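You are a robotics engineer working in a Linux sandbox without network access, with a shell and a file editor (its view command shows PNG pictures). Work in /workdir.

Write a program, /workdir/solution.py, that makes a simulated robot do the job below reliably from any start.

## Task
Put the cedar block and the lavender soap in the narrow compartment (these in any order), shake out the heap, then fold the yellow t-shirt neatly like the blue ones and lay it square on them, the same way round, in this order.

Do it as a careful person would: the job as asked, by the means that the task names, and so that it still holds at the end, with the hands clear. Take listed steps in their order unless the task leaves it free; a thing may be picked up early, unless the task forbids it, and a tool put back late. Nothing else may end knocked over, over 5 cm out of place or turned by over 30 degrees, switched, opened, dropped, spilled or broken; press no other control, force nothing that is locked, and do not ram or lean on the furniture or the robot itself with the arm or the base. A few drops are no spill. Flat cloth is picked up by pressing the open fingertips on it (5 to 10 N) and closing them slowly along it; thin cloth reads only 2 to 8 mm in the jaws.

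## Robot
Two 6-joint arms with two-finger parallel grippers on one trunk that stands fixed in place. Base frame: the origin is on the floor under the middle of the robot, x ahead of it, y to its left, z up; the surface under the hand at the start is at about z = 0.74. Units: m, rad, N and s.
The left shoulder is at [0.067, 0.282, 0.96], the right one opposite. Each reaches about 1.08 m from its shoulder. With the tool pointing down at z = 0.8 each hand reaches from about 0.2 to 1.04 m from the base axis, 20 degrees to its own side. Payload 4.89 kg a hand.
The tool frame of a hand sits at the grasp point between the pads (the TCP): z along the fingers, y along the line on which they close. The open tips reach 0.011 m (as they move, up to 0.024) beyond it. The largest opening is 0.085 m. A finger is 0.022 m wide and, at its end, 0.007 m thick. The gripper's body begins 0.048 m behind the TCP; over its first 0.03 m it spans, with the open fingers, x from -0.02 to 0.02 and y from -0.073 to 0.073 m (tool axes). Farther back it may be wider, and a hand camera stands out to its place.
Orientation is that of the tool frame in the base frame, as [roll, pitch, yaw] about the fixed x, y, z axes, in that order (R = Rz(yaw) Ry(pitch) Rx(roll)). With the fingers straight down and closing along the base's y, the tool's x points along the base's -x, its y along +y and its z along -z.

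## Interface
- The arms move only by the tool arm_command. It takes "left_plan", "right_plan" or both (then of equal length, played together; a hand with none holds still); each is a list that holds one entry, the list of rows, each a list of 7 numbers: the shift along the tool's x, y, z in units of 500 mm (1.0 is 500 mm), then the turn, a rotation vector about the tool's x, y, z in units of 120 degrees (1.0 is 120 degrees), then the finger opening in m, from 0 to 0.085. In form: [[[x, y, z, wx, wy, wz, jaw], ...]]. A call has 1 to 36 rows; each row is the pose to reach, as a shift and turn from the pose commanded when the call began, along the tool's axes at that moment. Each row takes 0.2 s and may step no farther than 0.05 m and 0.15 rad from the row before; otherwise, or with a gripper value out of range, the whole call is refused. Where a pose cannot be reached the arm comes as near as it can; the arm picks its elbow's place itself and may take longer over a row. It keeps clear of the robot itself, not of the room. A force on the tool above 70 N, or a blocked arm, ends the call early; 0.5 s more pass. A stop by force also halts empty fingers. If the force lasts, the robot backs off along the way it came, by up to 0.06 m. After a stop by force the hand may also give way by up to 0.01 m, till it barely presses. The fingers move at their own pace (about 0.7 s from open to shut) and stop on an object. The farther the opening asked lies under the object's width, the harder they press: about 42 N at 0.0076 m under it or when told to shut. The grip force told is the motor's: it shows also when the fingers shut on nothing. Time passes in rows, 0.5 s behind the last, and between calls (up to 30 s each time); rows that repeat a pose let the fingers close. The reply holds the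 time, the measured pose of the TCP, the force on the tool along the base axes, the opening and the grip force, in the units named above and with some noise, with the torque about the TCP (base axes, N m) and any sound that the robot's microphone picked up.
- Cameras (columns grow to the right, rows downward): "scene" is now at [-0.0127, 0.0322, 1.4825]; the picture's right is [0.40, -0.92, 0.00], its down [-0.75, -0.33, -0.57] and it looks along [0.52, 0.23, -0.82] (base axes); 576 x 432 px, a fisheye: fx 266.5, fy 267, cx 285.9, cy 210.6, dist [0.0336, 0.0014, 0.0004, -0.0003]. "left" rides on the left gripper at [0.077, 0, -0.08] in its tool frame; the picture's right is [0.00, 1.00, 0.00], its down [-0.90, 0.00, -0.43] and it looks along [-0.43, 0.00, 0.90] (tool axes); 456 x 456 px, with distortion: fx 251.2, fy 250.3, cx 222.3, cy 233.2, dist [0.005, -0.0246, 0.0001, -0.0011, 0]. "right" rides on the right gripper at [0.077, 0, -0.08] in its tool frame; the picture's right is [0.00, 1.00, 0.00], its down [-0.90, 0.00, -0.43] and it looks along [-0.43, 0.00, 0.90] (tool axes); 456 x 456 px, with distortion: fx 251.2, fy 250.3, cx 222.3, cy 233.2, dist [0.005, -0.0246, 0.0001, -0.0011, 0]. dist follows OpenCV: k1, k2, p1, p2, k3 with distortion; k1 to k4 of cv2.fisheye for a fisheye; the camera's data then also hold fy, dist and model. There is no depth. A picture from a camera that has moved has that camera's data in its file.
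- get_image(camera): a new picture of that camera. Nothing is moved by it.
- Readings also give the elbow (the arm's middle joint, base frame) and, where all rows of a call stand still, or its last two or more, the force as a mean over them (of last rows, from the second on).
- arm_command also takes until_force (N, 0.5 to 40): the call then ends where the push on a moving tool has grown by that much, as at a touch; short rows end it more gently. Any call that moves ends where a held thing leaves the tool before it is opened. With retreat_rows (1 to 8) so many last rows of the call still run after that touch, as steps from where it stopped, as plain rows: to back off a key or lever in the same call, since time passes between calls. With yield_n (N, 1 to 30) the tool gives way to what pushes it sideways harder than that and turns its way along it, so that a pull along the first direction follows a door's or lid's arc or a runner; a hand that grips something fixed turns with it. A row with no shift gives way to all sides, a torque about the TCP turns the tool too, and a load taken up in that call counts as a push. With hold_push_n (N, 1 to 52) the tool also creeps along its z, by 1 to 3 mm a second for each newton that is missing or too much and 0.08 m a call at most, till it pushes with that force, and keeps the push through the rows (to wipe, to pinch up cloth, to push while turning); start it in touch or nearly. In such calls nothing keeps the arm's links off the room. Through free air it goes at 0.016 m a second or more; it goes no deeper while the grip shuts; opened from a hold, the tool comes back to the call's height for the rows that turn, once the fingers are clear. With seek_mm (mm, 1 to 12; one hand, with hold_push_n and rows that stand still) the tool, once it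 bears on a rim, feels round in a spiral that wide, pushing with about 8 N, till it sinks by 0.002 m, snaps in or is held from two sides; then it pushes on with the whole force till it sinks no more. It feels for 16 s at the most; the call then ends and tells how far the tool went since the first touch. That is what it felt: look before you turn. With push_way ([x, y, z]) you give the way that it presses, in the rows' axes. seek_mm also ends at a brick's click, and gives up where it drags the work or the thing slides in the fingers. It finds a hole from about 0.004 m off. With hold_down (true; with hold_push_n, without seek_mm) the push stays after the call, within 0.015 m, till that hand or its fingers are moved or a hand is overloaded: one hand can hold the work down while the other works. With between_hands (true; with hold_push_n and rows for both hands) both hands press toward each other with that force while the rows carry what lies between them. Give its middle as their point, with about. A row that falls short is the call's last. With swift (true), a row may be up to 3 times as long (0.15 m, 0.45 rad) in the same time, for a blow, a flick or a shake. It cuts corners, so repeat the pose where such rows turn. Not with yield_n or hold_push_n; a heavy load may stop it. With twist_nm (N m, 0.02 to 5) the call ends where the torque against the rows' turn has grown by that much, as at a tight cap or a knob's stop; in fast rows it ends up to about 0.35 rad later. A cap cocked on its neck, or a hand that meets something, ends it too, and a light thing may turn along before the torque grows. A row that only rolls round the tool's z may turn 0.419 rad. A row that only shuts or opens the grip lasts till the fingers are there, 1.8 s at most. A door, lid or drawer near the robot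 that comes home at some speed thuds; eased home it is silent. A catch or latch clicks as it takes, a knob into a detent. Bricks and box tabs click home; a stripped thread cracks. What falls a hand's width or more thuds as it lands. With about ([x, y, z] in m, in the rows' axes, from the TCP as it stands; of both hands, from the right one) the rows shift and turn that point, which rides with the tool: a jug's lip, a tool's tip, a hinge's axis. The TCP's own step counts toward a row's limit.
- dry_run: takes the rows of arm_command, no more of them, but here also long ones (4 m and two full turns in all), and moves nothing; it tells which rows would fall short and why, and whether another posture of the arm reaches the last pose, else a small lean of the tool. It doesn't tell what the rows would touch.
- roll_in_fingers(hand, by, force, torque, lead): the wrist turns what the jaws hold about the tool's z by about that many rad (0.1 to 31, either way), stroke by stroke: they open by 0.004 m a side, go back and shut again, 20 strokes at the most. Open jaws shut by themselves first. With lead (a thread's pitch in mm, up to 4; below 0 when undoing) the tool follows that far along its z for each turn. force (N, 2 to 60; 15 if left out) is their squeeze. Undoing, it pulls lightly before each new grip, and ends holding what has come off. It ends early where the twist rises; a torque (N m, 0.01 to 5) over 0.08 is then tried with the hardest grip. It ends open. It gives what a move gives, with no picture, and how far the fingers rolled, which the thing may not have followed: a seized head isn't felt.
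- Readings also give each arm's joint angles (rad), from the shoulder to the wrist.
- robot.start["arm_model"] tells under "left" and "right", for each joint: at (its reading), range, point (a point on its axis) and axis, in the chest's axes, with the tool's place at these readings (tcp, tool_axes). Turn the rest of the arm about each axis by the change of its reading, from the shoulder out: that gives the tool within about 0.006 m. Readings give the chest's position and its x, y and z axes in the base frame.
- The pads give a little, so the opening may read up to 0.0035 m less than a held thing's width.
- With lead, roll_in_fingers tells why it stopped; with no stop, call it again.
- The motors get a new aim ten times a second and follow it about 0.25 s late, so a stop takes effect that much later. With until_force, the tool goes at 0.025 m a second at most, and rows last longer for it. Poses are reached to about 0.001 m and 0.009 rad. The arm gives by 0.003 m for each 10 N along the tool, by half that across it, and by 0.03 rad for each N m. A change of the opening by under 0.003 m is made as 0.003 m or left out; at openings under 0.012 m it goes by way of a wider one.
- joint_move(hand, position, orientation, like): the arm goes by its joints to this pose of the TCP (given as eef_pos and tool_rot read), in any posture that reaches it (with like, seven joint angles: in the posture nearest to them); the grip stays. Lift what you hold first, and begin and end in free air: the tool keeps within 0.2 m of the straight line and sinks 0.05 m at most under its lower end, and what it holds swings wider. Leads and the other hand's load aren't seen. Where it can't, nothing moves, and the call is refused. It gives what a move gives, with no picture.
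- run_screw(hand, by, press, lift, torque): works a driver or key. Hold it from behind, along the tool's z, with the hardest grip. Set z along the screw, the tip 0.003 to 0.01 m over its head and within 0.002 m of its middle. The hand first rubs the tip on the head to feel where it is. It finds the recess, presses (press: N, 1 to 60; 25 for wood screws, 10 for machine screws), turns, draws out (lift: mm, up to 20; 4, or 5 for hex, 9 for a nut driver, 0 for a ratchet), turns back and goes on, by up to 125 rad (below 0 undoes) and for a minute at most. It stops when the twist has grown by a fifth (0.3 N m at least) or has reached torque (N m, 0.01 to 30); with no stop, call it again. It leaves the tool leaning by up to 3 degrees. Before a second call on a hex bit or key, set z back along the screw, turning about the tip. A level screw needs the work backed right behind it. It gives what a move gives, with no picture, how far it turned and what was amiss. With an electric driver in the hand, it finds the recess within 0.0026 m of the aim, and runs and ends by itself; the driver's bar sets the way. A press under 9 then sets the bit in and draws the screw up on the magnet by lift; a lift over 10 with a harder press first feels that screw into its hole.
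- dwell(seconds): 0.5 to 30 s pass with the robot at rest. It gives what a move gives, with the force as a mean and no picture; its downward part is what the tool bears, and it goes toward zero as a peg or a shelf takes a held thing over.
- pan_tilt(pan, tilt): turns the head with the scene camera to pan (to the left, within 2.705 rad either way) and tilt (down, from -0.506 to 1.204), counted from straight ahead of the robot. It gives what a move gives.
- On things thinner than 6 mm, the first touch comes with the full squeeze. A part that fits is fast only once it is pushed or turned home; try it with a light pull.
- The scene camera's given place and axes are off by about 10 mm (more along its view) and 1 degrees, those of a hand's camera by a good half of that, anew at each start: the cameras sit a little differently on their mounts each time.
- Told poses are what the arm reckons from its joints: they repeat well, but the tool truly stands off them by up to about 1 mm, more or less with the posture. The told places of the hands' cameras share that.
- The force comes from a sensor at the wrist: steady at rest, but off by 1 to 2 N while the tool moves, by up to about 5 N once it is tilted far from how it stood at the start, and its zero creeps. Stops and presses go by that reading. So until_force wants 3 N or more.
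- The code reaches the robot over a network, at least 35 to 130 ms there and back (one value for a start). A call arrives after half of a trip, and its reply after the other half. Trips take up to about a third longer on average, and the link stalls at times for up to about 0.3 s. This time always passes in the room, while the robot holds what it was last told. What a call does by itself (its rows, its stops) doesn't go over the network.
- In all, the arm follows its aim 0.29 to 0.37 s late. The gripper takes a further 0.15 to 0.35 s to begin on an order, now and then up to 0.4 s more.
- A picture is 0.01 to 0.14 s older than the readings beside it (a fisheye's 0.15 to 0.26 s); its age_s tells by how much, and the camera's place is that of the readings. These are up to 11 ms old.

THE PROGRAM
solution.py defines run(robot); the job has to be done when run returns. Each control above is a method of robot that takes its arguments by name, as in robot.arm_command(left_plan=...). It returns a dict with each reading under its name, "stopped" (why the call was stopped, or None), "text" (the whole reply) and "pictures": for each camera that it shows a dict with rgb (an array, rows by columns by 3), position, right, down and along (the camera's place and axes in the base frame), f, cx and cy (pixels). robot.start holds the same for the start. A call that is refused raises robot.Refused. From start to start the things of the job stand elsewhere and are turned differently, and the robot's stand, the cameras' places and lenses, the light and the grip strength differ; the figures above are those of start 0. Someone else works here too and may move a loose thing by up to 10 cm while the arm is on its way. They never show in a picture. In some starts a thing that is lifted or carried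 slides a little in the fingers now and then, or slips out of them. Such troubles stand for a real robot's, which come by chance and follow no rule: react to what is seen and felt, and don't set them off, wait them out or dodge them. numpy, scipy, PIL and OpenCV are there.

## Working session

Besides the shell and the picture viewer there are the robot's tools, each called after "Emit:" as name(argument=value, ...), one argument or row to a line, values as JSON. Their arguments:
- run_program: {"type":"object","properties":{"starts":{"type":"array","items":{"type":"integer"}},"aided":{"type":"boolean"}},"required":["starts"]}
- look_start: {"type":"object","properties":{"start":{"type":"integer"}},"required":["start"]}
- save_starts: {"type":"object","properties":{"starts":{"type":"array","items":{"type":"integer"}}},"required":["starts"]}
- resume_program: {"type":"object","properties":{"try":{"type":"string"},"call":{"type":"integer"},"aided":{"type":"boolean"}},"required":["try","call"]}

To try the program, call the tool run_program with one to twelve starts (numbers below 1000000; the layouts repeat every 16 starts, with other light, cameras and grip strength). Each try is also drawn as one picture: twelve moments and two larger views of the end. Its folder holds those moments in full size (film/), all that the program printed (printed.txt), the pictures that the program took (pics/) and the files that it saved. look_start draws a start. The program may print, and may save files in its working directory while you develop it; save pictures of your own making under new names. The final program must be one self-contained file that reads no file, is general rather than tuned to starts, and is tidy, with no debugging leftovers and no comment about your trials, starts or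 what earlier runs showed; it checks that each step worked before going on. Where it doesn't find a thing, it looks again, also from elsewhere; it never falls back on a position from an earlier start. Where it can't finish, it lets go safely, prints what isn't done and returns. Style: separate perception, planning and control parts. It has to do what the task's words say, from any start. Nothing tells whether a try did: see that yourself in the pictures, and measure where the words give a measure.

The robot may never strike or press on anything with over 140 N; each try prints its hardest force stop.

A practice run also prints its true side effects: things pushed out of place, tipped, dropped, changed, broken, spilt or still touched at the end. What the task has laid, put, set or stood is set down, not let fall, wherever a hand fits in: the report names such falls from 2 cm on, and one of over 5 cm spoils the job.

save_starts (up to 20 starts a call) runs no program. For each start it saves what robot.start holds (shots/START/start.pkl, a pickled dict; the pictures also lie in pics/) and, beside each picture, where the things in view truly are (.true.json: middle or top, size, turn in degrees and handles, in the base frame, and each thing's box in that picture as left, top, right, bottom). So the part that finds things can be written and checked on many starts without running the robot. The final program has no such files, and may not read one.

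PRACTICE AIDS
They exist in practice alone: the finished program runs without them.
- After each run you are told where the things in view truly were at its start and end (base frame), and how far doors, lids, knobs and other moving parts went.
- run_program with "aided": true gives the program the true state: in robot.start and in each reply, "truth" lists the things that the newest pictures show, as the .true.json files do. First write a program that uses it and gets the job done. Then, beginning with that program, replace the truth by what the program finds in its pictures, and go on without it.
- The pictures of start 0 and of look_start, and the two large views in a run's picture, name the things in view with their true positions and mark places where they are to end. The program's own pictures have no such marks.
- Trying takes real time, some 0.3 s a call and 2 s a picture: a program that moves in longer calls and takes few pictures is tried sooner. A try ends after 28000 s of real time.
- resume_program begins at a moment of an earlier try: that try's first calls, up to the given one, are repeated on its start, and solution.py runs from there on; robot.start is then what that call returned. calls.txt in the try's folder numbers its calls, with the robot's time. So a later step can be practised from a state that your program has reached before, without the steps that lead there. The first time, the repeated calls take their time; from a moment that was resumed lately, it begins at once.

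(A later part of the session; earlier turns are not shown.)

```bash
cd /workdir; cat src/b_see.py
```

```text
# ---------------------------------------------------------------------------------------------
# Perception
# ---------------------------------------------------------------------------------------------

# Tests on a pixel's red/green and blue/green ratios, each relative to that of the table top,
# and on its brightness.
COLOURS = {
    "yellow": lambda red, blue, light: (blue < 0.395 * (1 + red)) & (red < 1.17),
    "print": lambda red, blue, light: (red > 1.22) & (blue < 1.05),
    "blue": lambda red, blue, light: (red < 0.87) & (blue > 1.14),
    "not wood": lambda red, blue, light: blue > 1.09,
    "glare": lambda red, blue, light: (blue > 1.12) & (light > 215),
    "cedar block": lambda red, blue, light: (red > 1.19) & (blue < 1.12),
    "lavender soap": lambda red, blue, light: (red * blue > 1.24) & (blue > 1.2) & (red > 0.92),
}


def camera_axes(picture):
    return np.array([picture["right"], picture["down"], picture["along"]], float).T


def feature_rays(picture):
    """Directions in camera axes, and descriptors, of a hand camera's keypoints."""
    grey = cv2.createCLAHE(3.0, (6, 6)).apply(cv2.cvtColor(picture["rgb"], cv2.COLOR_RGB2GRAY))
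    sift = cv2.SIFT_create(1500, contrastThreshold=0.015, enable_precise_upscale=True)
    keys, descriptors = sift.detectAndCompute(grey, None)
    lens = np.array([[picture["f"], 0, picture["cx"]], [0, picture["fy"], picture["cy"]], [0, 0, 1]])
    pixels = np.array([key.pt for key in keys]).reshape(-1, 1, 2)
    flat = cv2.undistortPoints(pixels, lens, np.array(picture["dist"], float)).reshape(-1, 2)
    rays = np.c_[flat, np.ones(len(flat))]
    return rays / np.linalg.norm(rays, axis=1, keepdims=True), descriptors


def calibrate(pictures):
    """The shift and turn of a hand camera on its mount that make matched rays meet."""
    features = [feature_rays(picture) for picture in pictures]
    pairs, rays = [], []
    for i, j in itertools.combinations(range(len(pictures)), 2):
        for best, second in cv2.BFMatcher().knnMatch(features[i][1], features[j][1], k=2):
            if best.distance < 0.78 * second.distance:
                pairs.append((i, j))
                rays.append((features[i][0][best.queryIdx], features[j][0][best.trainIdx]))
    rays = np.array(rays)
    axes = np.array([camera_axes(picture) for picture in pictures])[np.array(pairs)]
    places = np.array([picture["position"] for picture in pictures])[np.array(pairs)]

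    def misses(mount):
        """The angle by which the two rays of each match miss, and how far ahead they cross."""
        first, second = np.einsum("nkij,nkj->kni", axes @ turn(mount[3:]), rays)
        baseline = np.diff(places + axes @ mount[:3], axis=1)[:, 0]
        normal = np.cross(first, second)
        sine = np.linalg.norm(normal, axis=1) + 1e-9
        ranges = [np.sum(np.cross(baseline, ray) * normal, axis=1) / sine ** 2 for ray in (second, first)]
        return np.sum(baseline * normal, axis=1) / sine / (np.hypot(*ranges) + 1e-9), np.minimum(*ranges)

    mount, spread = np.zeros(6), np.array([0.004] * 3 + [0.007] * 3)
    for gate in (0.04, 0.012, 0.005):
        miss, ahead = misses(mount)
        good = (np.abs(miss) < gate) & (ahead > 0.15) & (ahead < 2)
        mount = least_squares(lambda m: np.r_[misses(m)[0][good] / 0.002, m / spread], mount,
                              loss="soft_l1", x_scale=spread).x
    return mount


class View:
    """A picture with its camera's corrected place and the table's colour in it."""

    def __init__(self, picture, mount=np.zeros(6)):
        self.picture = picture
        self.position = picture["position"] + camera_axes(picture) @ mount[:3]
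        self.axes = camera_axes(picture) @ turn(mount[3:])
        red, green, blue = picture["rgb"].reshape(-1, 3).T + 1.0
        ratios = np.stack([red / green, blue / green], axis=1)
        wood = np.all(np.abs(ratios - (1.08, 0.82)) < (0.1, 0.08), axis=1) & (green > 120) & (red < 253)
        self.balance = np.median(ratios[wood], axis=0) if wood.sum() > 500 else np.array([1.08, 0.82])

    def project(self, points):
        x, y, z = np.moveaxis((points - self.position) @ self.axes, -1, 0)
        k = self.picture["dist"]
        if self.picture["model"] == "fisheye":
            radius = np.hypot(x, y) + 1e-12
            angle = np.arctan2(radius, z)
            scale = angle * np.polyval([k[3], k[2], k[1], k[0], 1], angle ** 2) / radius
            u, v = x * scale, y * scale
        else:
            x, y = x / np.maximum(z, 1e-4), y / np.maximum(z, 1e-4)
            square = np.minimum(x * x + y * y, 2.5)
            scale = np.polyval([k[4], k[1], k[0], 1], square)
            u = x * scale + 2 * k[2] * x * y + k[3] * (square + 2 * x * x)
            v = y * scale + 2 * k[3] * x * y + k[2] * (square + 2 * y * y)
        return self.picture["f"] * u + self.picture["cx"], self.picture["fy"] * v + self.picture["cy"]

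    def colours(self, points):
        """The colours seen at a grid of points; black outside the picture."""
        columns, rows = (np.clip(pixel, -9, 9999).astype(np.float32) for pixel in self.project(points))
        seen = cv2.remap(self.picture["rgb"], columns, rows, cv2.INTER_LINEAR)
        return cv2.GaussianBlur(seen.astype(float), (0, 0), 0.8)

    def shows(self, colour, points):
        red, green, blue = np.moveaxis(self.colours(points) + 1, -1, 0)
        ratios = red / green / self.balance[0], blue / green / self.balance[1]
        return COLOURS[colour](*ratios, green) & (green > 55)


class Grid:
    """A level raster, to see a part of the table as from straight above."""

    def __init__(self, frame, xs, ys, pitch=0.002):
        self.x, self.y = np.meshgrid(np.arange(*xs, pitch), np.arange(*ys, pitch))
        self.frame, self.pitch = frame, pitch

    def points(self, z):
        return self.frame.at(self.x, self.y, z)

    def mask(self, views, colour, heights):
        """The cells that have this colour in all of the views and at all of the heights."""
        return np.all([view.shows(colour, self.points(z)) for view in views for z in heights], axis=0)

    def blobs(self, mask, thinnest=0.006):
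        """The mask's patches with their holes filled, largest first."""
        brush = np.ones((round(thinnest / self.pitch) | 1,) * 2, np.uint8)
        mask = cv2.morphologyEx(mask.astype(np.uint8), cv2.MORPH_OPEN, brush)
        contours = cv2.findContours(mask, cv2.RETR_EXTERNAL, cv2.CHAIN_APPROX_NONE)[0]
        flat = self.points(TABLE)
        return [Blob(flat[cv2.drawContours(np.zeros_like(mask), [contour], 0, 1, -1) > 0],
                     flat[contour[:, 0, 1], contour[:, 0, 0]], self.pitch)
                for contour in sorted(contours, key=cv2.contourArea, reverse=True)[:12]]


class Blob:
    """A patch of one colour: its cells and its outline, in the base frame."""

    def __init__(self, cells, outline, pitch):
        self.cells, self.outline, self.pitch = cells, outline, pitch
        self.area = len(cells) * pitch ** 2
        self.middle = cells.mean(axis=0)

    def box(self):
        """The smallest rectangle round it, x along its length."""
        centre, size, degrees = cv2.minAreaRect(self.outline[:, :2].astype(np.float32))
        angle = np.radians(degrees + 90 * (size[1] > size[0]))
        return Frame(centre, angle, np.sort(size)[::-1] + self.pitch / 2)

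    def hull(self):
        """Indices of the outline's convex corners, in the outline's order."""
        return np.sort(cv2.convexHull(self.outline[:, :2].astype(np.float32), returnPoints=False)[:, 0])

    def distance(self, points):
        """Distance from the outline."""
        return np.linalg.norm(np.asarray(points)[..., None, :2] - self.outline[:, :2], axis=-1).min(axis=-1)


class Scene(namedtuple("Scene", "pile tray compartment edge")):
    """The frames of the things that stay where they are."""

    def floor_at(self, point):
        if self.pile.distance(point) < 0:
            return PILE_TOP
        return TRAY_FLOOR if self.tray.distance(point) < 0 else TABLE


def find_roughly(view):
    """Middles of the yellow heap and of the blue pile beside it, from the head camera."""
    grid = Grid(BASE, (0.2, 1.15), (-0.6, 0.6), 0.004)
    heaps = [blob for blob in grid.blobs(grid.mask([view], "yellow", [TRAY_RIM]), 0.03) if blob.area > 0.012]
    piles = [blob for blob in grid.blobs(grid.mask([view], "blue", [PILE_TOP]), 0.03) if 0.025 < blob.area < 0.08]
    if not heaps or not piles:
        return None
    return heaps[0].middle, min(piles, key=lambda blob: np.linalg.norm(blob.middle - heaps[0].middle)).middle


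def find_pile(view, near):
    """The top shirt of the blue pile, y toward its collar."""
    grid = Grid(Frame(near, 0.0), (-0.25, 0.25), (-0.25, 0.25), 0.001)
    boxes = [blob.box() for blob in grid.blobs(grid.mask([view], "blue", [PILE_TOP - 0.004]), 0.011)]
    if not boxes or not (0.15 < boxes[0].size[1] and boxes[0].size[0] < 0.28):
        return None
    pile = Frame(boxes[0].origin, boxes[0].angle - np.pi / 2, boxes[0].size[::-1])
    top = Grid(pile, (-0.05, 0.05), (0.022 - pile.size[1] / 2, pile.size[1] / 2 - 0.022))
    shade = np.log(view.colours(top.points(PILE_TOP))[..., 1] + 1)
    seams = (shade - cv2.GaussianBlur(shade, (0, 0), 3)) ** 2
    collar_ahead = seams[top.y > 0.04].mean() > seams[top.y < -0.04].mean()
    return pile if collar_ahead else pile.shifted(0, 0, np.pi)


def find_tray(view, pile):
    """The tray's outer rectangle, y from the narrow compartment to the wide one, and the narrow one."""
    grid = Grid(pile, (-0.25, 0.25), (-0.28, 0.28), 0.001)
    floors = grid.blobs(grid.mask([view], "not wood", [TRAY_FLOOR]), 0.011)
    wide = [blob for blob in floors if blob.area > 0.04 and pile.distance(blob.middle) < 0]
    narrow = [blob for blob in floors if 0.2 < blob.box().size[0] < 0.3 and 0.03 < blob.box().size[1] < 0.08]
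    if not wide or not narrow:
        return None
    floor = Blob(wide[0].cells, np.vstack([wide[0].outline, narrow[0].outline]), grid.pitch).box()
    angle = floor.angle + np.pi * ((wide[0].middle - narrow[0].middle) @ floor.ex < 0) - np.pi / 2
    tray = Frame(floor.origin, angle, floor.size[::-1] + 2 * TRAY_WALL)
    # The divider hides a strip of the narrow floor; its top edge shows where that floor ends.
    seen_to = np.percentile(tray.local(narrow[0].outline)[:, 1], 80)
    eye = tray.local(view.position)[1]
    ends = seen_to + max(eye - seen_to, 0) * (TRAY_RIM - TRAY_FLOOR) / (view.position[2] - TRAY_FLOOR)
    begins = -floor.size[0] / 2
    return tray, Frame(tray.at(0, (begins + ends) / 2), angle, (floor.size[1], ends - begins))


def find_table_edge(view, tray):
    """Axes on the table's near edge: x along it, zero at the tray's middle, and y into the table."""
    grid = Grid(tray, (-0.62, -0.16), (-0.36, -0.13))
    green = view.colours(grid.points(TABLE))[..., 1]
    rise = np.clip(green[2:] - green[:-2], 0, 20) * (cv2.erode(green, np.ones((9, 9)))[1:-1] > 80)
    xs, columns = grid.x[0], np.arange(green.shape[1])

    def strength(line):
        rows = np.round((np.polyval(line, xs) - grid.y[1, 0]) / grid.pitch).astype(int)
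        return rise[np.clip(rows, 0, len(rise) - 1), columns].mean()

    line = max(itertools.product(np.arange(-0.14, 0.14, 0.005), np.arange(-0.3, -0.15, 0.002)), key=strength)
    return tray.shifted(0, line[1], np.arctan(line[0])) if strength(line) > 5 else None


def find_block(view, name, scene, near, reach):
    """The footprint of a block within reach of a point."""
    grid = Grid(Frame(near, 0.0), (-reach, reach), (-reach, reach), 0.001)
    heights = scene.floor_at(near) + np.array([0.003, BLOCK_HEIGHT - 0.002])
    mask = grid.mask([view], name, heights)
    if name == "lavender soap":     # it loses its hue where the picture is overexposed
        mask |= grid.mask([view], "glare", heights) & (scene.tray.distance(grid.points(TABLE)) > 0)
    mask &= scene.edge.local(grid.points(TABLE))[..., 1] > 0.004
    mask = cv2.morphologyEx(mask.astype(np.uint8), cv2.MORPH_CLOSE, np.ones((7, 7)))
    for blob in grid.blobs(mask, 0.008):
        box = blob.box()
        if 0.043 < box.size[0] < 0.066 and 0.016 < box.size[1] < 0.048 and blob.area > 0.65 * box.size.prod():
            return box
    return None


def find_shirt(views, scene):
    """The yellow shirt on the table. Several views from different sides trim off what stands high."""
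    grid = Grid(scene.edge, (-0.74, -0.1), (-0.04, 0.6))
    mask = grid.mask(views, "yellow", [TABLE + 0.005]) & (scene.tray.distance(grid.points(TABLE)) > 0.006)
    blobs = grid.blobs(mask)
    return blobs[0] if blobs and blobs[0].area > 0.012 else None


def find_packet(view, pile):
    """The yellow shirt on the pile."""
    grid = Grid(pile, (-0.2, 0.2), (-0.22, 0.22))
    blobs = grid.blobs(grid.mask([view], "yellow", [PILE_TOP + 0.012]), 0.014)
    return blobs[0] if blobs and blobs[0].area > 0.012 else None


def print_showing(view, shirt):
    """Whether the print on the shirt's front can be seen."""
    grid = Grid(Frame(shirt.middle, 0.0), (-0.25, 0.25), (-0.25, 0.25))
    spots = grid.blobs(grid.mask([view], "print", [TABLE + 0.005]), 0.01)
    return any(np.linalg.norm(shirt.cells - spot.middle, axis=1).min() < 0.004 for spot in spots if spot.area < 0.004)


def heap_ends(heap):
    """A point on each of the two ends that stick out farthest from each other, the left one first."""
    corners = heap.outline[heap.hull()]
    tips = max(itertools.combinations(corners, 2), key=lambda pair: np.linalg.norm(pair[0] - pair[1]))
    ends = []
    for tip, other in (tips, tips[::-1]):
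        depth, aside = Frame(tip, heading_of(other - tip)).local(heap.cells).T
        ends.append(heap.cells[(np.abs(depth - 0.018) < 0.002) & (np.abs(aside) < 0.04)].mean(axis=0))
    return sorted(ends, key=lambda point: -point[1])


def near_side_marks(shirt, across):
    """The near hem corner, armpit and sleeve tip of a shirt that lies along the table's edge."""
    toward_collar = np.cross(across, UP)
    corner = np.argmax(shirt.outline @ -(toward_collar + 0.5 * across))
    tip = np.argmax(shirt.outline @ -across)
    side = np.roll(shirt.outline, -corner, axis=0)
    count = (tip - corner) % len(side)
    side = side[:count + 1] if count < len(side) / 2 else np.vstack([side[:1], side[:count - 1:-1]])
    armpit = side[np.argmax(side @ np.cross(UP, side[-1] - side[0]))]
    return side[0], armpit, side[-1]


class Outline:
    """A shirt that lies with its collar toward the tray, in its own axes: x from the hem, y across.

    The axis runs from the middle of the hem to the middle of the neck. Where only one side edge is
    still unfolded (-1 near, 1 far), the middle of the hem is reckoned from that one.
    """

    def __init__(self, blob, edge, unfolded=0):
        self.blob = blob
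        self.place(edge)
        for _ in range(4):
            stations = np.linspace(0.04, 0.2, 17)
            slopes = {side: self.slope(stations, [self.side(x, side) for x in stations]) for side in (-1, 1)}
            self.place(self.frame.shifted(0, 0, slopes.get(unfolded, np.mean(list(slopes.values())))))
        near, far = (np.median([self.side(x, side) for x in stations[:6]]) for side in (-1, 1))
        hem = self.frame.at(0, {-1: near + HALF_BODY, 0: (near + far) / 2, 1: far - HALF_BODY}[unfolded])
        self.neck = self.find_neck()
        axis = self.frame.angle if self.neck is None else heading_of(self.neck - hem)
        self.place(Frame(hem, axis))
        self.length = self.x.max()

    def place(self, frame):
        """Take these axes, moved along their x to the hem."""
        x, y = frame.local(self.blob.cells).T
        lanes = np.linspace(*np.percentile(y[x < x.min() + 0.15], [15, 85]), 15)
        hem = np.median([x[np.abs(y - lane) < 0.003].min(initial=1.0) for lane in lanes])
        self.frame, self.x, self.y = frame.shifted(hem, 0), x - hem, y

    @staticmethod
    def slope(xs, ys):
        return np.median([(ys[j] - ys[i]) / (xs[j] - xs[i]) for i in range(len(xs)) for j in range(i + 5, len(xs))])

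    def side(self, x, side):
        """The y of the near (-1) or far (1) edge."""
        band = side * self.y[np.abs(self.x - x) < 0.004]
        if not len(band):
            raise Trouble("the shirt is shorter than it should be")
        return side * band.max()

    def width(self, x):
        return self.side(x, 1) - self.side(x, -1)

    def find_neck(self):
        """The point between the two tips of the neckline, if they show at the outline's end."""
        corners = self.blob.outline[self.blob.hull()]
        for first, second in zip(corners, np.roll(corners, -1, axis=0)):
            middle, chord = (first + second) / 2, second - first
            if (0.075 < abs(chord @ self.frame.ey) < 0.14 and abs(chord @ self.frame.ex) < 0.04
                    and self.frame.local(middle)[0] > self.x.max() - 0.02
                    and np.linalg.norm(self.blob.outline - middle, axis=1).min() > 0.006):
                return middle
        return None
```

```bash
cd /workdir; cat src/c_plan.py
```

```text
# ---------------------------------------------------------------------------------------------
# Planning: the arms
# ---------------------------------------------------------------------------------------------

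# An aim places a hand by the point where its shut fingertips meet; None keeps a value as it is.
# A leg of a move maps hands to their aims.
Aim = namedtuple("Aim", "tip axes opening", defaults=(None, None, None))

TIP = 0.024             # from the TCP to the shut fingertips
OPEN = 0.085
CAMERA = np.array([0.077, 0.0, -0.08 - TIP])    # from the fingertips, in tool axes
ARM_BASE = {"left": np.array([0.06, 0.42, 0.96]), "right": np.array([0.06, -0.42, 0.96])}
SIDE = {"left": 1, "right": -1}
STRETCH = 0.811         # the most that upper arm and forearm span
ROLL = 2.85             # the most that the last joint is asked to turn


def tool(heading, tilt=0.0):
    """Fingers down and closing across the heading, the camera behind; tilt swings the tips ahead."""
    return turn(heading * UP) @ turn([0.0, -tilt, 0.0]) @ np.diag([-1.0, 1.0, -1.0])


def leaned(axes, toward, angle):
    """The axes with the gripper's body leaned toward a level direction."""
    return turn(unit(np.cross(UP, toward)) * angle) @ axes


def outward(hand, point):
    return unit(at_height(point - ARM_BASE[hand], 0.0))


PARKED = {hand: Aim(np.array([0.45, 0.5 * SIDE[hand], 0.98]), tool(0.0)) for hand in HANDS}


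def arm_posture(hand, tip, axes):
    """The heading of the arm's plane, and the three wrist joints from the hand backward."""
    last = tip - (TIP + 0.242) * axes[:, 2]
    offset = last - ARM_BASE[hand]
    swing = heading_of(offset) + SIDE[hand] * np.arcsin(min(1.0, 0.134 / np.hypot(*offset[:2])))
    normal = level(swing + np.pi / 2)
    middle = last - 0.1 * unit(np.cross(axes[:, 2], normal))
    return swing, (last, middle, middle + SIDE[hand] * 0.134 * normal)


def stretch(hand, tip, axes):
    return np.linalg.norm(arm_posture(hand, tip, axes)[1][2] - ARM_BASE[hand])


def within_reach(hand, tip, axes, limit=STRETCH, most=1.2):
    """The axes leaned back toward the arm's base as little as it takes to reach the point."""
    options = (leaned(axes, -outward(hand, tip), angle) for angle in np.arange(0, most, 0.008))
    shortest = (np.inf, axes)
    for option in options:
        needed = stretch(hand, tip, option)
        if needed <= limit:
            return option
        shortest = min(shortest, (needed, option), key=lambda entry: entry[0])
    return shortest[1]


def farthest(hand, start, end, axes):
    """The point nearest to the end of a line that the hand reaches with a moderate lean."""
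    for share in np.arange(1, 0, -0.02):
        tip = start + share * (end - start)
        if stretch(hand, tip, within_reach(hand, tip, axes, 0.805, 0.95)) <= 0.805:
            return tip
    return start


def lean_and_heading(hand, aim):
    """Splits an aim's axes into a lean and a heading that does not wind the last joint past its stop."""
    pivot = np.cross(aim.axes[:, 2], UP)
    lean = pivot * np.arccos(np.clip(-aim.axes[2, 2], -1, 1)) / max(np.linalg.norm(pivot), 1e-9)
    swing = arm_posture(hand, aim.tip, aim.axes)[0]
    return lean, swing + wrap(heading_of(-(turn(-lean) @ aim.axes)[:, 0]) - swing)


def blend(hand, start, end, share):
    (lean, heading), (end_lean, end_heading) = (lean_and_heading(hand, aim) for aim in (start, end))
    axes = turn(lean + share * (end_lean - lean)) @ tool(heading + share * (end_heading - heading))
    return Aim(start.tip + share * (end.tip - start.tip), axes, start.opening + share * (end.opening - start.opening))


def spheres(hand, aim):
    """Centres and radii of balls that cover the fingers, gripper, camera and wrist."""
    jaw = aim.opening / 2
    local = [(0, side * y, z, radius) for side in (-1, 1)
             for y, z, radius in ((jaw + 0.008, -0.045, 0.015), (0.027 + 0.4 * jaw, -0.09, 0.03))]
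    local += [(0, 0, z, 0.043) for z in (-0.13, -0.175, -0.22)] + [(*CAMERA - 0.008 * UP, 0.032)]
    local = np.array(local)
    last, middle, first = arm_posture(hand, aim.tip, aim.axes)[1]
    wrist = [last, (last + middle) / 2, middle, (middle + first) / 2, first]
    return np.vstack([aim.tip + local[:, :3] @ aim.axes.T, wrist]), np.r_[local[:, 3], [0.046] * 3, [0.06] * 2]


def room_between(left, right):
    """The least gap between two sets of balls."""
    return (np.linalg.norm(left[0][:, None] - right[0], axis=2) - left[1][:, None] - right[1]).min()


def rows_through(start, legs, step, swift):
    """For both hands, the rows of aims that pass through the legs in step, leaned into reach."""
    most_turn = 0.14 * (3 if swift else 1)
    rows, asked = [start], start
    for leg in legs:
        goal = {hand: Aim(*(old if new is None else new for old, new in zip(asked[hand], leg.get(hand, Aim()))))
                for hand in HANDS}
        count = int(max(np.linalg.norm(goal[hand].tip - asked[hand].tip) for hand in HANDS) / step - 1e-6) + 1
        for _ in range(8):
            new = [{hand: blend(hand, asked[hand], goal[hand], (i + 1) / count) for hand in HANDS} for i in range(count)]
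            new = [{hand: aim._replace(axes=within_reach(hand, aim.tip, aim.axes)) for hand, aim in row.items()}
                   for row in new]
            worst = max(angle_between(before[hand].axes, after[hand].axes)
                        for before, after in zip(rows[-1:] + new, new) for hand in HANDS)
            if worst <= most_turn:
                break
            count = int(count * worst / most_turn) + 1
        rows, asked = rows + new, goal
    return rows[1:]


def hands_clear(rows):
    return all(room_between(*(spheres(hand, row[hand]) for hand in HANDS)) > 0 for row in rows)


def viewpoint(point, height, twist=0.0, back=0.0):
    """The left hand's aim that shows a point of the table from as nearly above as it can."""
    away = outward("left", point)
    for distance in np.arange(back, 0.6, 0.01):
        axes = leaned(tool(heading_of(away) + twist, -0.275), -away, np.arctan2(distance, height))
        tip = at_height(point, TABLE + height) - away * distance - axes @ CAMERA
        if stretch("left", tip, axes) < 0.8:
            break
    return Aim(tip, axes, OPEN)


def over_table(point, axes, opening, height):
    """The aim that holds the lower edge of the open fingertips so high over a point."""
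    low_side = axes[:, 0] * -np.sign(axes[2, 0])
    shortfall = 0.013 * (opening / OPEN) ** 2
    tip = at_height(point, TABLE + height) + shortfall * axes[:, 2]
    tip -= 0.011 * low_side * (0.6 * min(1.0, abs(low_side[2]) / 0.2) * (1 - UP) + UP)
    return Aim(tip, axes, opening)


# A pinch closes across its heading; flipped, with the camera ahead, it costs flip_cost.
Pinch = namedtuple("Pinch", "point heading opening flip_cost", defaults=(0.5,))


def pinch_options(hand, pinch, tray):
    """Ways to hold the hand for a pinch with both fingertips level, best first."""
    options = []
    for flip, twist, tilt in itertools.product((0, 1), np.arange(-0.8, 0.81, 0.1), np.arange(-0.8, 0.81, 0.05)):
        heading = pinch.heading + twist + flip * np.pi
        aim = over_table(pinch.point, tool(heading, tilt), pinch.opening, 0.01)
        roll = wrap(heading - arm_posture(hand, aim.tip, aim.axes)[0])
        if stretch(hand, aim.tip, aim.axes) > 0.803 or abs(roll) > ROLL - 0.3:
            continue
        centres, radii = spheres(hand, aim._replace(tip=aim.tip - 0.01 * UP))
        floor = np.where(tray.distance(centres) < radii, TRAY_RIM, TABLE)
        if np.all(centres[:, 2] - radii > floor + 0.003):
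            cost = (twist / 0.3) ** 2 + (tilt / 0.35) ** 2 + flip * pinch.flip_cost
            options.append((cost, aim, (centres, radii)))
    return sorted(options, key=lambda option: option[0])[:150]


def pinch_aims(pinches, tray):
    """Aims just over the cloth for two pinches, such that the hands keep clear of each other."""
    pairs = itertools.product(*(pinch_options(hand, pinches[hand], tray) for hand in HANDS))
    for left, right in sorted(pairs, key=lambda pair: pair[0][0] + pair[1][0]):
        if room_between(left[2], right[2]) > 0.02:
            return {"left": left[1], "right": right[1]}
    raise Trouble("the hands cannot reach both places on the shirt")


def untwisted(hand, held, heading):
    """Upright axes with this heading or its opposite, whichever is nearer to those of a held aim."""
    own = lean_and_heading(hand, held)[1]
    return tool(own + wrap(heading - own, np.pi))


def shifted(aims, offset):
    return {hand: aim._replace(tip=aim.tip + offset) for hand, aim in aims.items()}


# ---------------------------------------------------------------------------------------------
# Planning: the blocks
# ---------------------------------------------------------------------------------------------

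CARRY_HEIGHT = TRAY_RIM + 0.011     # of a carried block's foot
Grip = namedtuple("Grip", "room aim width offset")


def room_at(points, block, scene, others):
    """How far points of the table are from the walls and things round a block."""
    if scene.compartment.distance(block.origin) < 0:
        walls = -scene.compartment.distance(points)
    elif scene.tray.distance(block.origin) < 0:
        walls = -scene.tray.distance(points) - TRAY_WALL
    else:
        walls = scene.tray.distance(points)
    return np.min([walls] + [other.distance(points) for other in others], axis=0)


def block_grip(block, scene, others, lengthwise):
    """The grip on a block's ends, or else on its sides, that leaves the fingers most room."""
    jaws = block if lengthwise else block.shifted(0, 0, np.pi / 2)
    width = block.size[0 if lengthwise else 1]
    opening = width + 0.014
    across, along = np.meshgrid(np.linspace(-0.012, 0.012, 5), opening / 2 + np.linspace(0, 0.013, 4))
    grips = []
    for ahead, aside in itertools.product((0, -0.003, 0.003), (0, -0.004, 0.004) if lengthwise else (0, -0.01, 0.01)):
        fingers = jaws.at(ahead + np.stack([along, -along]), aside + np.stack([across, across]))
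        room = room_at(fingers, block, scene, others).min()
        heading = scene.tray.angle + np.pi / 2 + wrap(jaws.angle - scene.tray.angle, np.pi)
        aim = Aim(jaws.at(ahead, aside, scene.floor_at(block.origin) + 0.001), tool(heading), opening)
        grips.append((min(room, 0.008) - 0.2 * (abs(ahead) + abs(aside)), Grip(room, aim, width, -aside * jaws.ey)))
    return max(grips, key=lambda entry: entry[0])[1]


def free_spot(block, scene, others):
    """The nearest place on the table where a block can be gripped any way round."""
    places = Grid(scene.edge, (-0.42, -0.19), (0.06, 0.16), 0.01).points(TABLE).reshape(-1, 3)
    room = np.min([thing.distance(places) for thing in [scene.tray, *others]], axis=0)
    return places[np.argmax(10 * np.minimum(room, 0.065) - np.linalg.norm(places - block.at(), axis=1))]


def free_slot(scene, blocks):
    """The place in the narrow compartment that is farthest from the blocks already in it."""
    slots = scene.compartment.at(np.linspace(0.055, -0.055, 12), 0, TRAY_FLOOR)
    inside = [block for block in blocks if scene.compartment.distance(block.origin) < 0]
    return max(slots, key=lambda slot: min((block.distance(slot) for block in inside), default=0))


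def carry_block(grip, goal, heading, scene):
    """Legs that bring the held block over the goal, entering the tray along its narrow compartment."""
    axes = tool(heading)
    over = at_height(goal - axes @ grip.aim.axes.T @ grip.offset, CARRY_HEIGHT)
    start = at_height(grip.aim.tip, max(CARRY_HEIGHT, grip.aim.tip[2] + 0.011))
    legs = [Aim(start)]
    if scene.tray.distance(start) > 0 > scene.tray.distance(over):
        gate = np.clip(scene.compartment.local(start)[0], -0.2, -0.17)
        legs.append(Aim(scene.compartment.at(gate, 0, CARRY_HEIGHT), axes))
    return [{"left": aim} for aim in legs + [Aim(at_height(over, start[2]), axes)]]


# ---------------------------------------------------------------------------------------------
# Planning: the shirt
# ---------------------------------------------------------------------------------------------

LAID = TABLE + 0.011    # height of the fingertips when they let go of cloth on the table
SLEEVE_SPAN = 0.43      # between the hands that hold the shirt by its sleeves
SIDE_SPAN = 0.295       # between the hands that hold it by hem and sleeve
SIDE_DROP = 0.13        # of the sleeve below the hem while it is shaken
FOLD_AT = {"left": 0.09, "right": 0.084}    # the side folds' distance from the axis, at hem and sleeve
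FLAP_ROLL = 0.6
FLAP_SWEEP = 0.04
SHOULDER_SPAN = 0.132   # between the hands that hold the folded strip
SHOULDER_OPENING = 0.035
SHOULDER_DEPTH = 0.012
HANG_OFFSET = 0.045     # cloth leaves the fingers sideways and hangs this far beside them
LAY_ROLL = 0.5
LAY_LEAD = 0.02


def shake(aims, strokes=3):
    """Swift legs that toss what hangs from the hands."""
    return [shifted(aims, 0.1 * UP), aims] * strokes + [aims] * 2


def sleeve_pinches(heap):
    left, right = heap_ends(heap)
    inward = heading_of(right - left)
    return {"left": Pinch(left, inward + 0.35, 0.03, 9), "right": Pinch(right, inward + np.pi + 0.1, 0.036, 9)}


def hang_by_sleeves(held):
    """Legs that lift the heap by two ends and spread it in front of the robot."""
    centre = np.array([0.72, 0.1, 1.1])
    axes = {hand: untwisted(hand, held[hand], -SIDE[hand]) for hand in HANDS}
    return [shifted(held, np.array([-0.02, 0, 0.08]))] + [
        {hand: Aim(centre + SIDE[hand] * span / 2 * BASE.ey, axes[hand], 0.0) for hand in HANDS}
        for span in (0.3, SLEEVE_SPAN)]


def lay_from_sleeves(hanging, tray):
    """Legs that carry the hanging shirt out over the table and draw it down flat toward the tray."""
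    height, axes = TABLE + 0.3, {hand: hanging[hand].axes for hand in HANDS}
    left = farthest("left", tray.at(-0.33, -0.19, height), tray.at(-0.67, -0.01, height), axes["left"])
    for angle in np.arange(0.0, 1.3, 0.02):
        right = left + SLEEVE_SPAN * level(tray.angle + np.pi / 2 - angle)
        if stretch("right", right, within_reach("right", right, axes["right"], 0.805, 0.95)) <= 0.805:
            break
    out = {hand: Aim(tip, within_reach(hand, tip, axes[hand], 0.805, 0.95), 0.0)
           for hand, tip in zip(HANDS, (left, right))}
    home = {hand: Aim(tray.at(x, y, LAID), axes[hand], 0.0)
            for hand, (x, y) in zip(HANDS, ((-0.33, -0.17), (-0.18, 0.232)))}
    legs = [shifted(out, 0.04 * UP), shifted(out, 0.02 * UP), out, out]
    for share in np.linspace(0, 1, 13)[1:]:
        z = LAID + (height - LAID) * (1 - share) ** 1.3
        legs.append({hand: Aim(at_height(blend(hand, out[hand], home[hand], share ** 1.3).tip, z),
                               blend(hand, out[hand], home[hand], share).axes) for hand in HANDS})
    return legs


def side_pinches(shirt, edge, collar_folded):
    """Pinches at the near hem corner and on top of the near sleeve.

    While the collar part lies folded back over the body, the sleeve's top is turned toward the hem.
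    """
    corner, armpit, tip = near_side_marks(shirt, level(edge.angle + np.pi / 2 - 0.35 * collar_folded))
    side = Frame(corner, heading_of(armpit - corner))
    if collar_folded:
        sleeve = armpit - 0.035 * side.ey
        lane = shirt.cells[np.abs((shirt.cells - sleeve) @ side.ey) < 0.004]
        sleeve = sleeve + side.ex * (((lane - sleeve) @ side.ex).min() + 0.012)
    else:
        sleeve = tip + 0.03 * side.ey + 0.02 * side.ex
    heading = side.angle + np.pi
    return {"left": Pinch(side.at(0.03, 0.011), heading, 0.04), "right": Pinch(sleeve, heading, 0.03)}


def hang_by_side(held, edge):
    """Legs that lift the shirt by its near side, the hem higher so that the collar part falls open."""
    run = np.sqrt(SIDE_SPAN ** 2 - SIDE_DROP ** 2)
    tips = {"left": edge.at(-0.22 - run, 0.02, 1.155 + SIDE_DROP), "right": edge.at(-0.22, 0.02, 1.155)}
    upright = side_axes(held, edge)
    return [shifted(held, 0.08 * UP),
            {hand: Aim(tips[hand], within_reach(hand, tips[hand] + 0.1 * UP, upright[hand], 0.805), 0.0)
             for hand in HANDS}]


def side_axes(held, edge):
    return {hand: untwisted(hand, held[hand], edge.angle + np.pi - twist)
            for hand, twist in zip(HANDS, (0.58, 0.18))}


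def lay_from_side(held, edge):
    """Legs that carry the shirt out over the table and draw it down flat toward the near edge."""
    axes, x, height = side_axes(held, edge), -0.535, TABLE + 0.3
    out = edge.local(farthest("left", edge.at(x, 0.03, height), edge.at(x, 0.41, height), axes["left"]))[1]
    home = max(0.03, out - 0.33)
    skew = np.clip(0.06 - home, 0, 0.02) - 0.01

    def both(y, z, aloft=1.0):
        rise = 0.05 * aloft
        run = np.sqrt(SIDE_SPAN ** 2 - rise ** 2)
        return {"left": Aim(edge.at(x, y, z), axes["left"]),
                "right": Aim(edge.at(x + run, y + skew + 0.04 * aloft ** 3, z + rise), axes["right"])}

    legs = [both(0.1, height + 0.1), both(out, height + 0.08)] + [both(out, height + z) for z in (0.06, 0.04, 0.02)]
    return legs + [both(home + (out - home) * aloft, LAID + (height - LAID) * aloft, aloft)
                   for aloft in np.linspace(1, 0, 11)]


def flap_pinches(outline, side):
    """Pinches on one side's hem and sleeve, and where in the cloth (along, across) they will hold it."""
    out = side * outline.y
    sleeve = out[(out > HALF_BODY + 0.005) & (outline.x > 0.22)]
    sleeve_y = max(0.15, np.percentile(sleeve, 97) - 0.022 if len(sleeve) > 30 else 0)
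    lane = outline.x[(outline.x > 0.22) & (np.abs(out - sleeve_y) < 0.01)]
    if not len(lane):
        raise Trouble("a sleeve does not show")
    sleeve_x, heading = np.median(lane) + 0.008, outline.frame.angle + np.pi
    pinches = {"left": Pinch(outline.frame.at(0.035, outline.side(0.04, side) - side * 0.014), heading, 0.04),
               "right": Pinch(outline.frame.at(sleeve_x, side * sleeve_y), heading, 0.045)}
    return pinches, {"left": (0.035, HALF_BODY - 0.014), "right": (sleeve_x, sleeve_y)}


def fold_line_on_edge(outline, edge):
    """The shirt's axes once it is drawn near, so that its far side comes within reach."""
    return edge.shifted(min(edge.local(outline.frame.origin)[0], -0.165 - outline.length), 0.018 + FOLD_AT["right"])


def fold_flap(grips, places, frame, side):
    """Legs that bring one held side to its place in these axes, and legs that then turn it over."""
    inward = -side * frame.ey
    held = {hand: (x, y - abs(grips[hand].axes[:, 1] @ inward) * grips[hand].opening / 2)
            for hand, (x, y) in places.items()}
    draw = [{hand: Aim(frame.at(x, side * y, TABLE + 0.018)) for hand, (x, y) in held.items()}]
    over = []
    for share in np.linspace(0, 1, 9)[1:]:
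        leg = {}
        for hand, (x, y) in held.items():
            radius = y - FOLD_AT[hand]
            y = FOLD_AT[hand] + (radius - 0.008 * share) * np.cos(share * np.pi)
            z = TABLE + 0.016 + 0.008 * share * (hand == "right") + 0.75 * radius * np.sin(share * np.pi)
            rolled = leaned(untwisted(hand, grips[hand], frame.angle), inward, FLAP_ROLL)
            leg[hand] = Aim(frame.at(x, side * y, z), blend(hand, grips[hand], grips[hand]._replace(axes=rolled), share).axes)
        over.append(leg)
    return draw, over


class Strip:
    """The shirt with both sides folded in, and the way to fold it in two onto the pile.

    The hands take it by the shoulders and let it hang. They set its hem on the pile's far end,
    draw it toward the near end, and turn the upper half back, which brings the front on top.
    """

    def __init__(self, outline):
        stations = np.arange(0.03, outline.length - 0.07, 0.01)
        slope, offset = np.polyfit(stations, [(outline.side(x, 1) + outline.side(x, -1)) / 2 for x in stations], 1)
        self.frame = outline.frame.shifted(0, offset, np.arctan(slope))
        x, y = self.frame.local(outline.blob.cells).T
        shoulders = [x[np.abs(y - side * SHOULDER_SPAN / 2) < 0.006].max(initial=0) for side in (-1, 1)]
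        self.length = x.max()
        self.pinch_at = np.mean(shoulders) - SHOULDER_DEPTH
        self.hanging = self.pinch_at - SHOULDER_OPENING / 2

    @staticmethod
    def axes(hand, across, roll=0.0):
        """Cameras outward and bodies a little apart; roll leans both toward the pile's far end."""
        upright = tool(across + np.pi * (hand == "right"))
        return leaned(leaned(upright, -SIDE[hand] * level(across), 0.1), level(across + np.pi / 2), roll)

    def hold(self, middle, across, roll=0.0):
        return {hand: Aim(middle - SIDE[hand] * SHOULDER_SPAN / 2 * level(across), self.axes(hand, across, roll))
                for hand in HANDS}

    def grips(self):
        aims = self.hold(self.frame.at(self.pinch_at), self.frame.angle + np.pi / 2)
        return {hand: over_table(aim.tip, aim.axes, SHOULDER_OPENING, 0.009) for hand, aim in aims.items()}

    def landmarks(self, pile):
        """Along the pile: where the hem, the fold and the held line are to lie."""
        fold, end = -pile.size[1] / 2 - 0.003, pile.size[1] / 2 + 0.004
        return fold + self.length - (end - fold) - 0.02, fold, end - (self.length - self.hanging)

    def hang(self, pile):
        across, height = self.frame.angle + np.pi / 2, PILE_TOP + self.hanging + 0.03
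        lifted = self.frame.at(self.pinch_at - 0.06, 0, height)
        over = pile.at(0, self.landmarks(pile)[0] - HANG_OFFSET, height)
        legs = [self.hold(self.frame.at(self.pinch_at, 0, TABLE + 0.04), across),
                self.hold(at_height(lifted, 1.0), across)]
        legs += [self.hold(lifted + share * (over - lifted), across + share * wrap(pile.angle - across))
                 for share in np.linspace(0, 1, 15)]
        return legs + legs[-1:] * 5

    def lay_lower_half(self, pile):
        hem, fold, end = self.landmarks(pile)
        start = pile.at(0, hem - HANG_OFFSET, PILE_TOP + self.hanging + 0.005)
        finish = pile.at(0, fold - LAY_LEAD, PILE_TOP + end - fold)
        return [self.hold(start + share * (finish - start), pile.angle) for share in np.linspace(0, 1, 9)]

    def lay_upper_half(self, pile):
        _, fold, end = self.landmarks(pile)
        legs = []
        for share in np.linspace(0, 1, 11)[1:]:
            y = fold - LAY_LEAD * (1 - share) ** 2 + (end - fold) * np.sin(share * np.pi / 2) ** 1.2
            z = PILE_TOP + 0.028 + (end - fold - 0.028) * np.cos(share * np.pi / 2)
            legs.append(self.hold(pile.at(0, y, z), pile.angle, LAY_ROLL * share))
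        return legs
```

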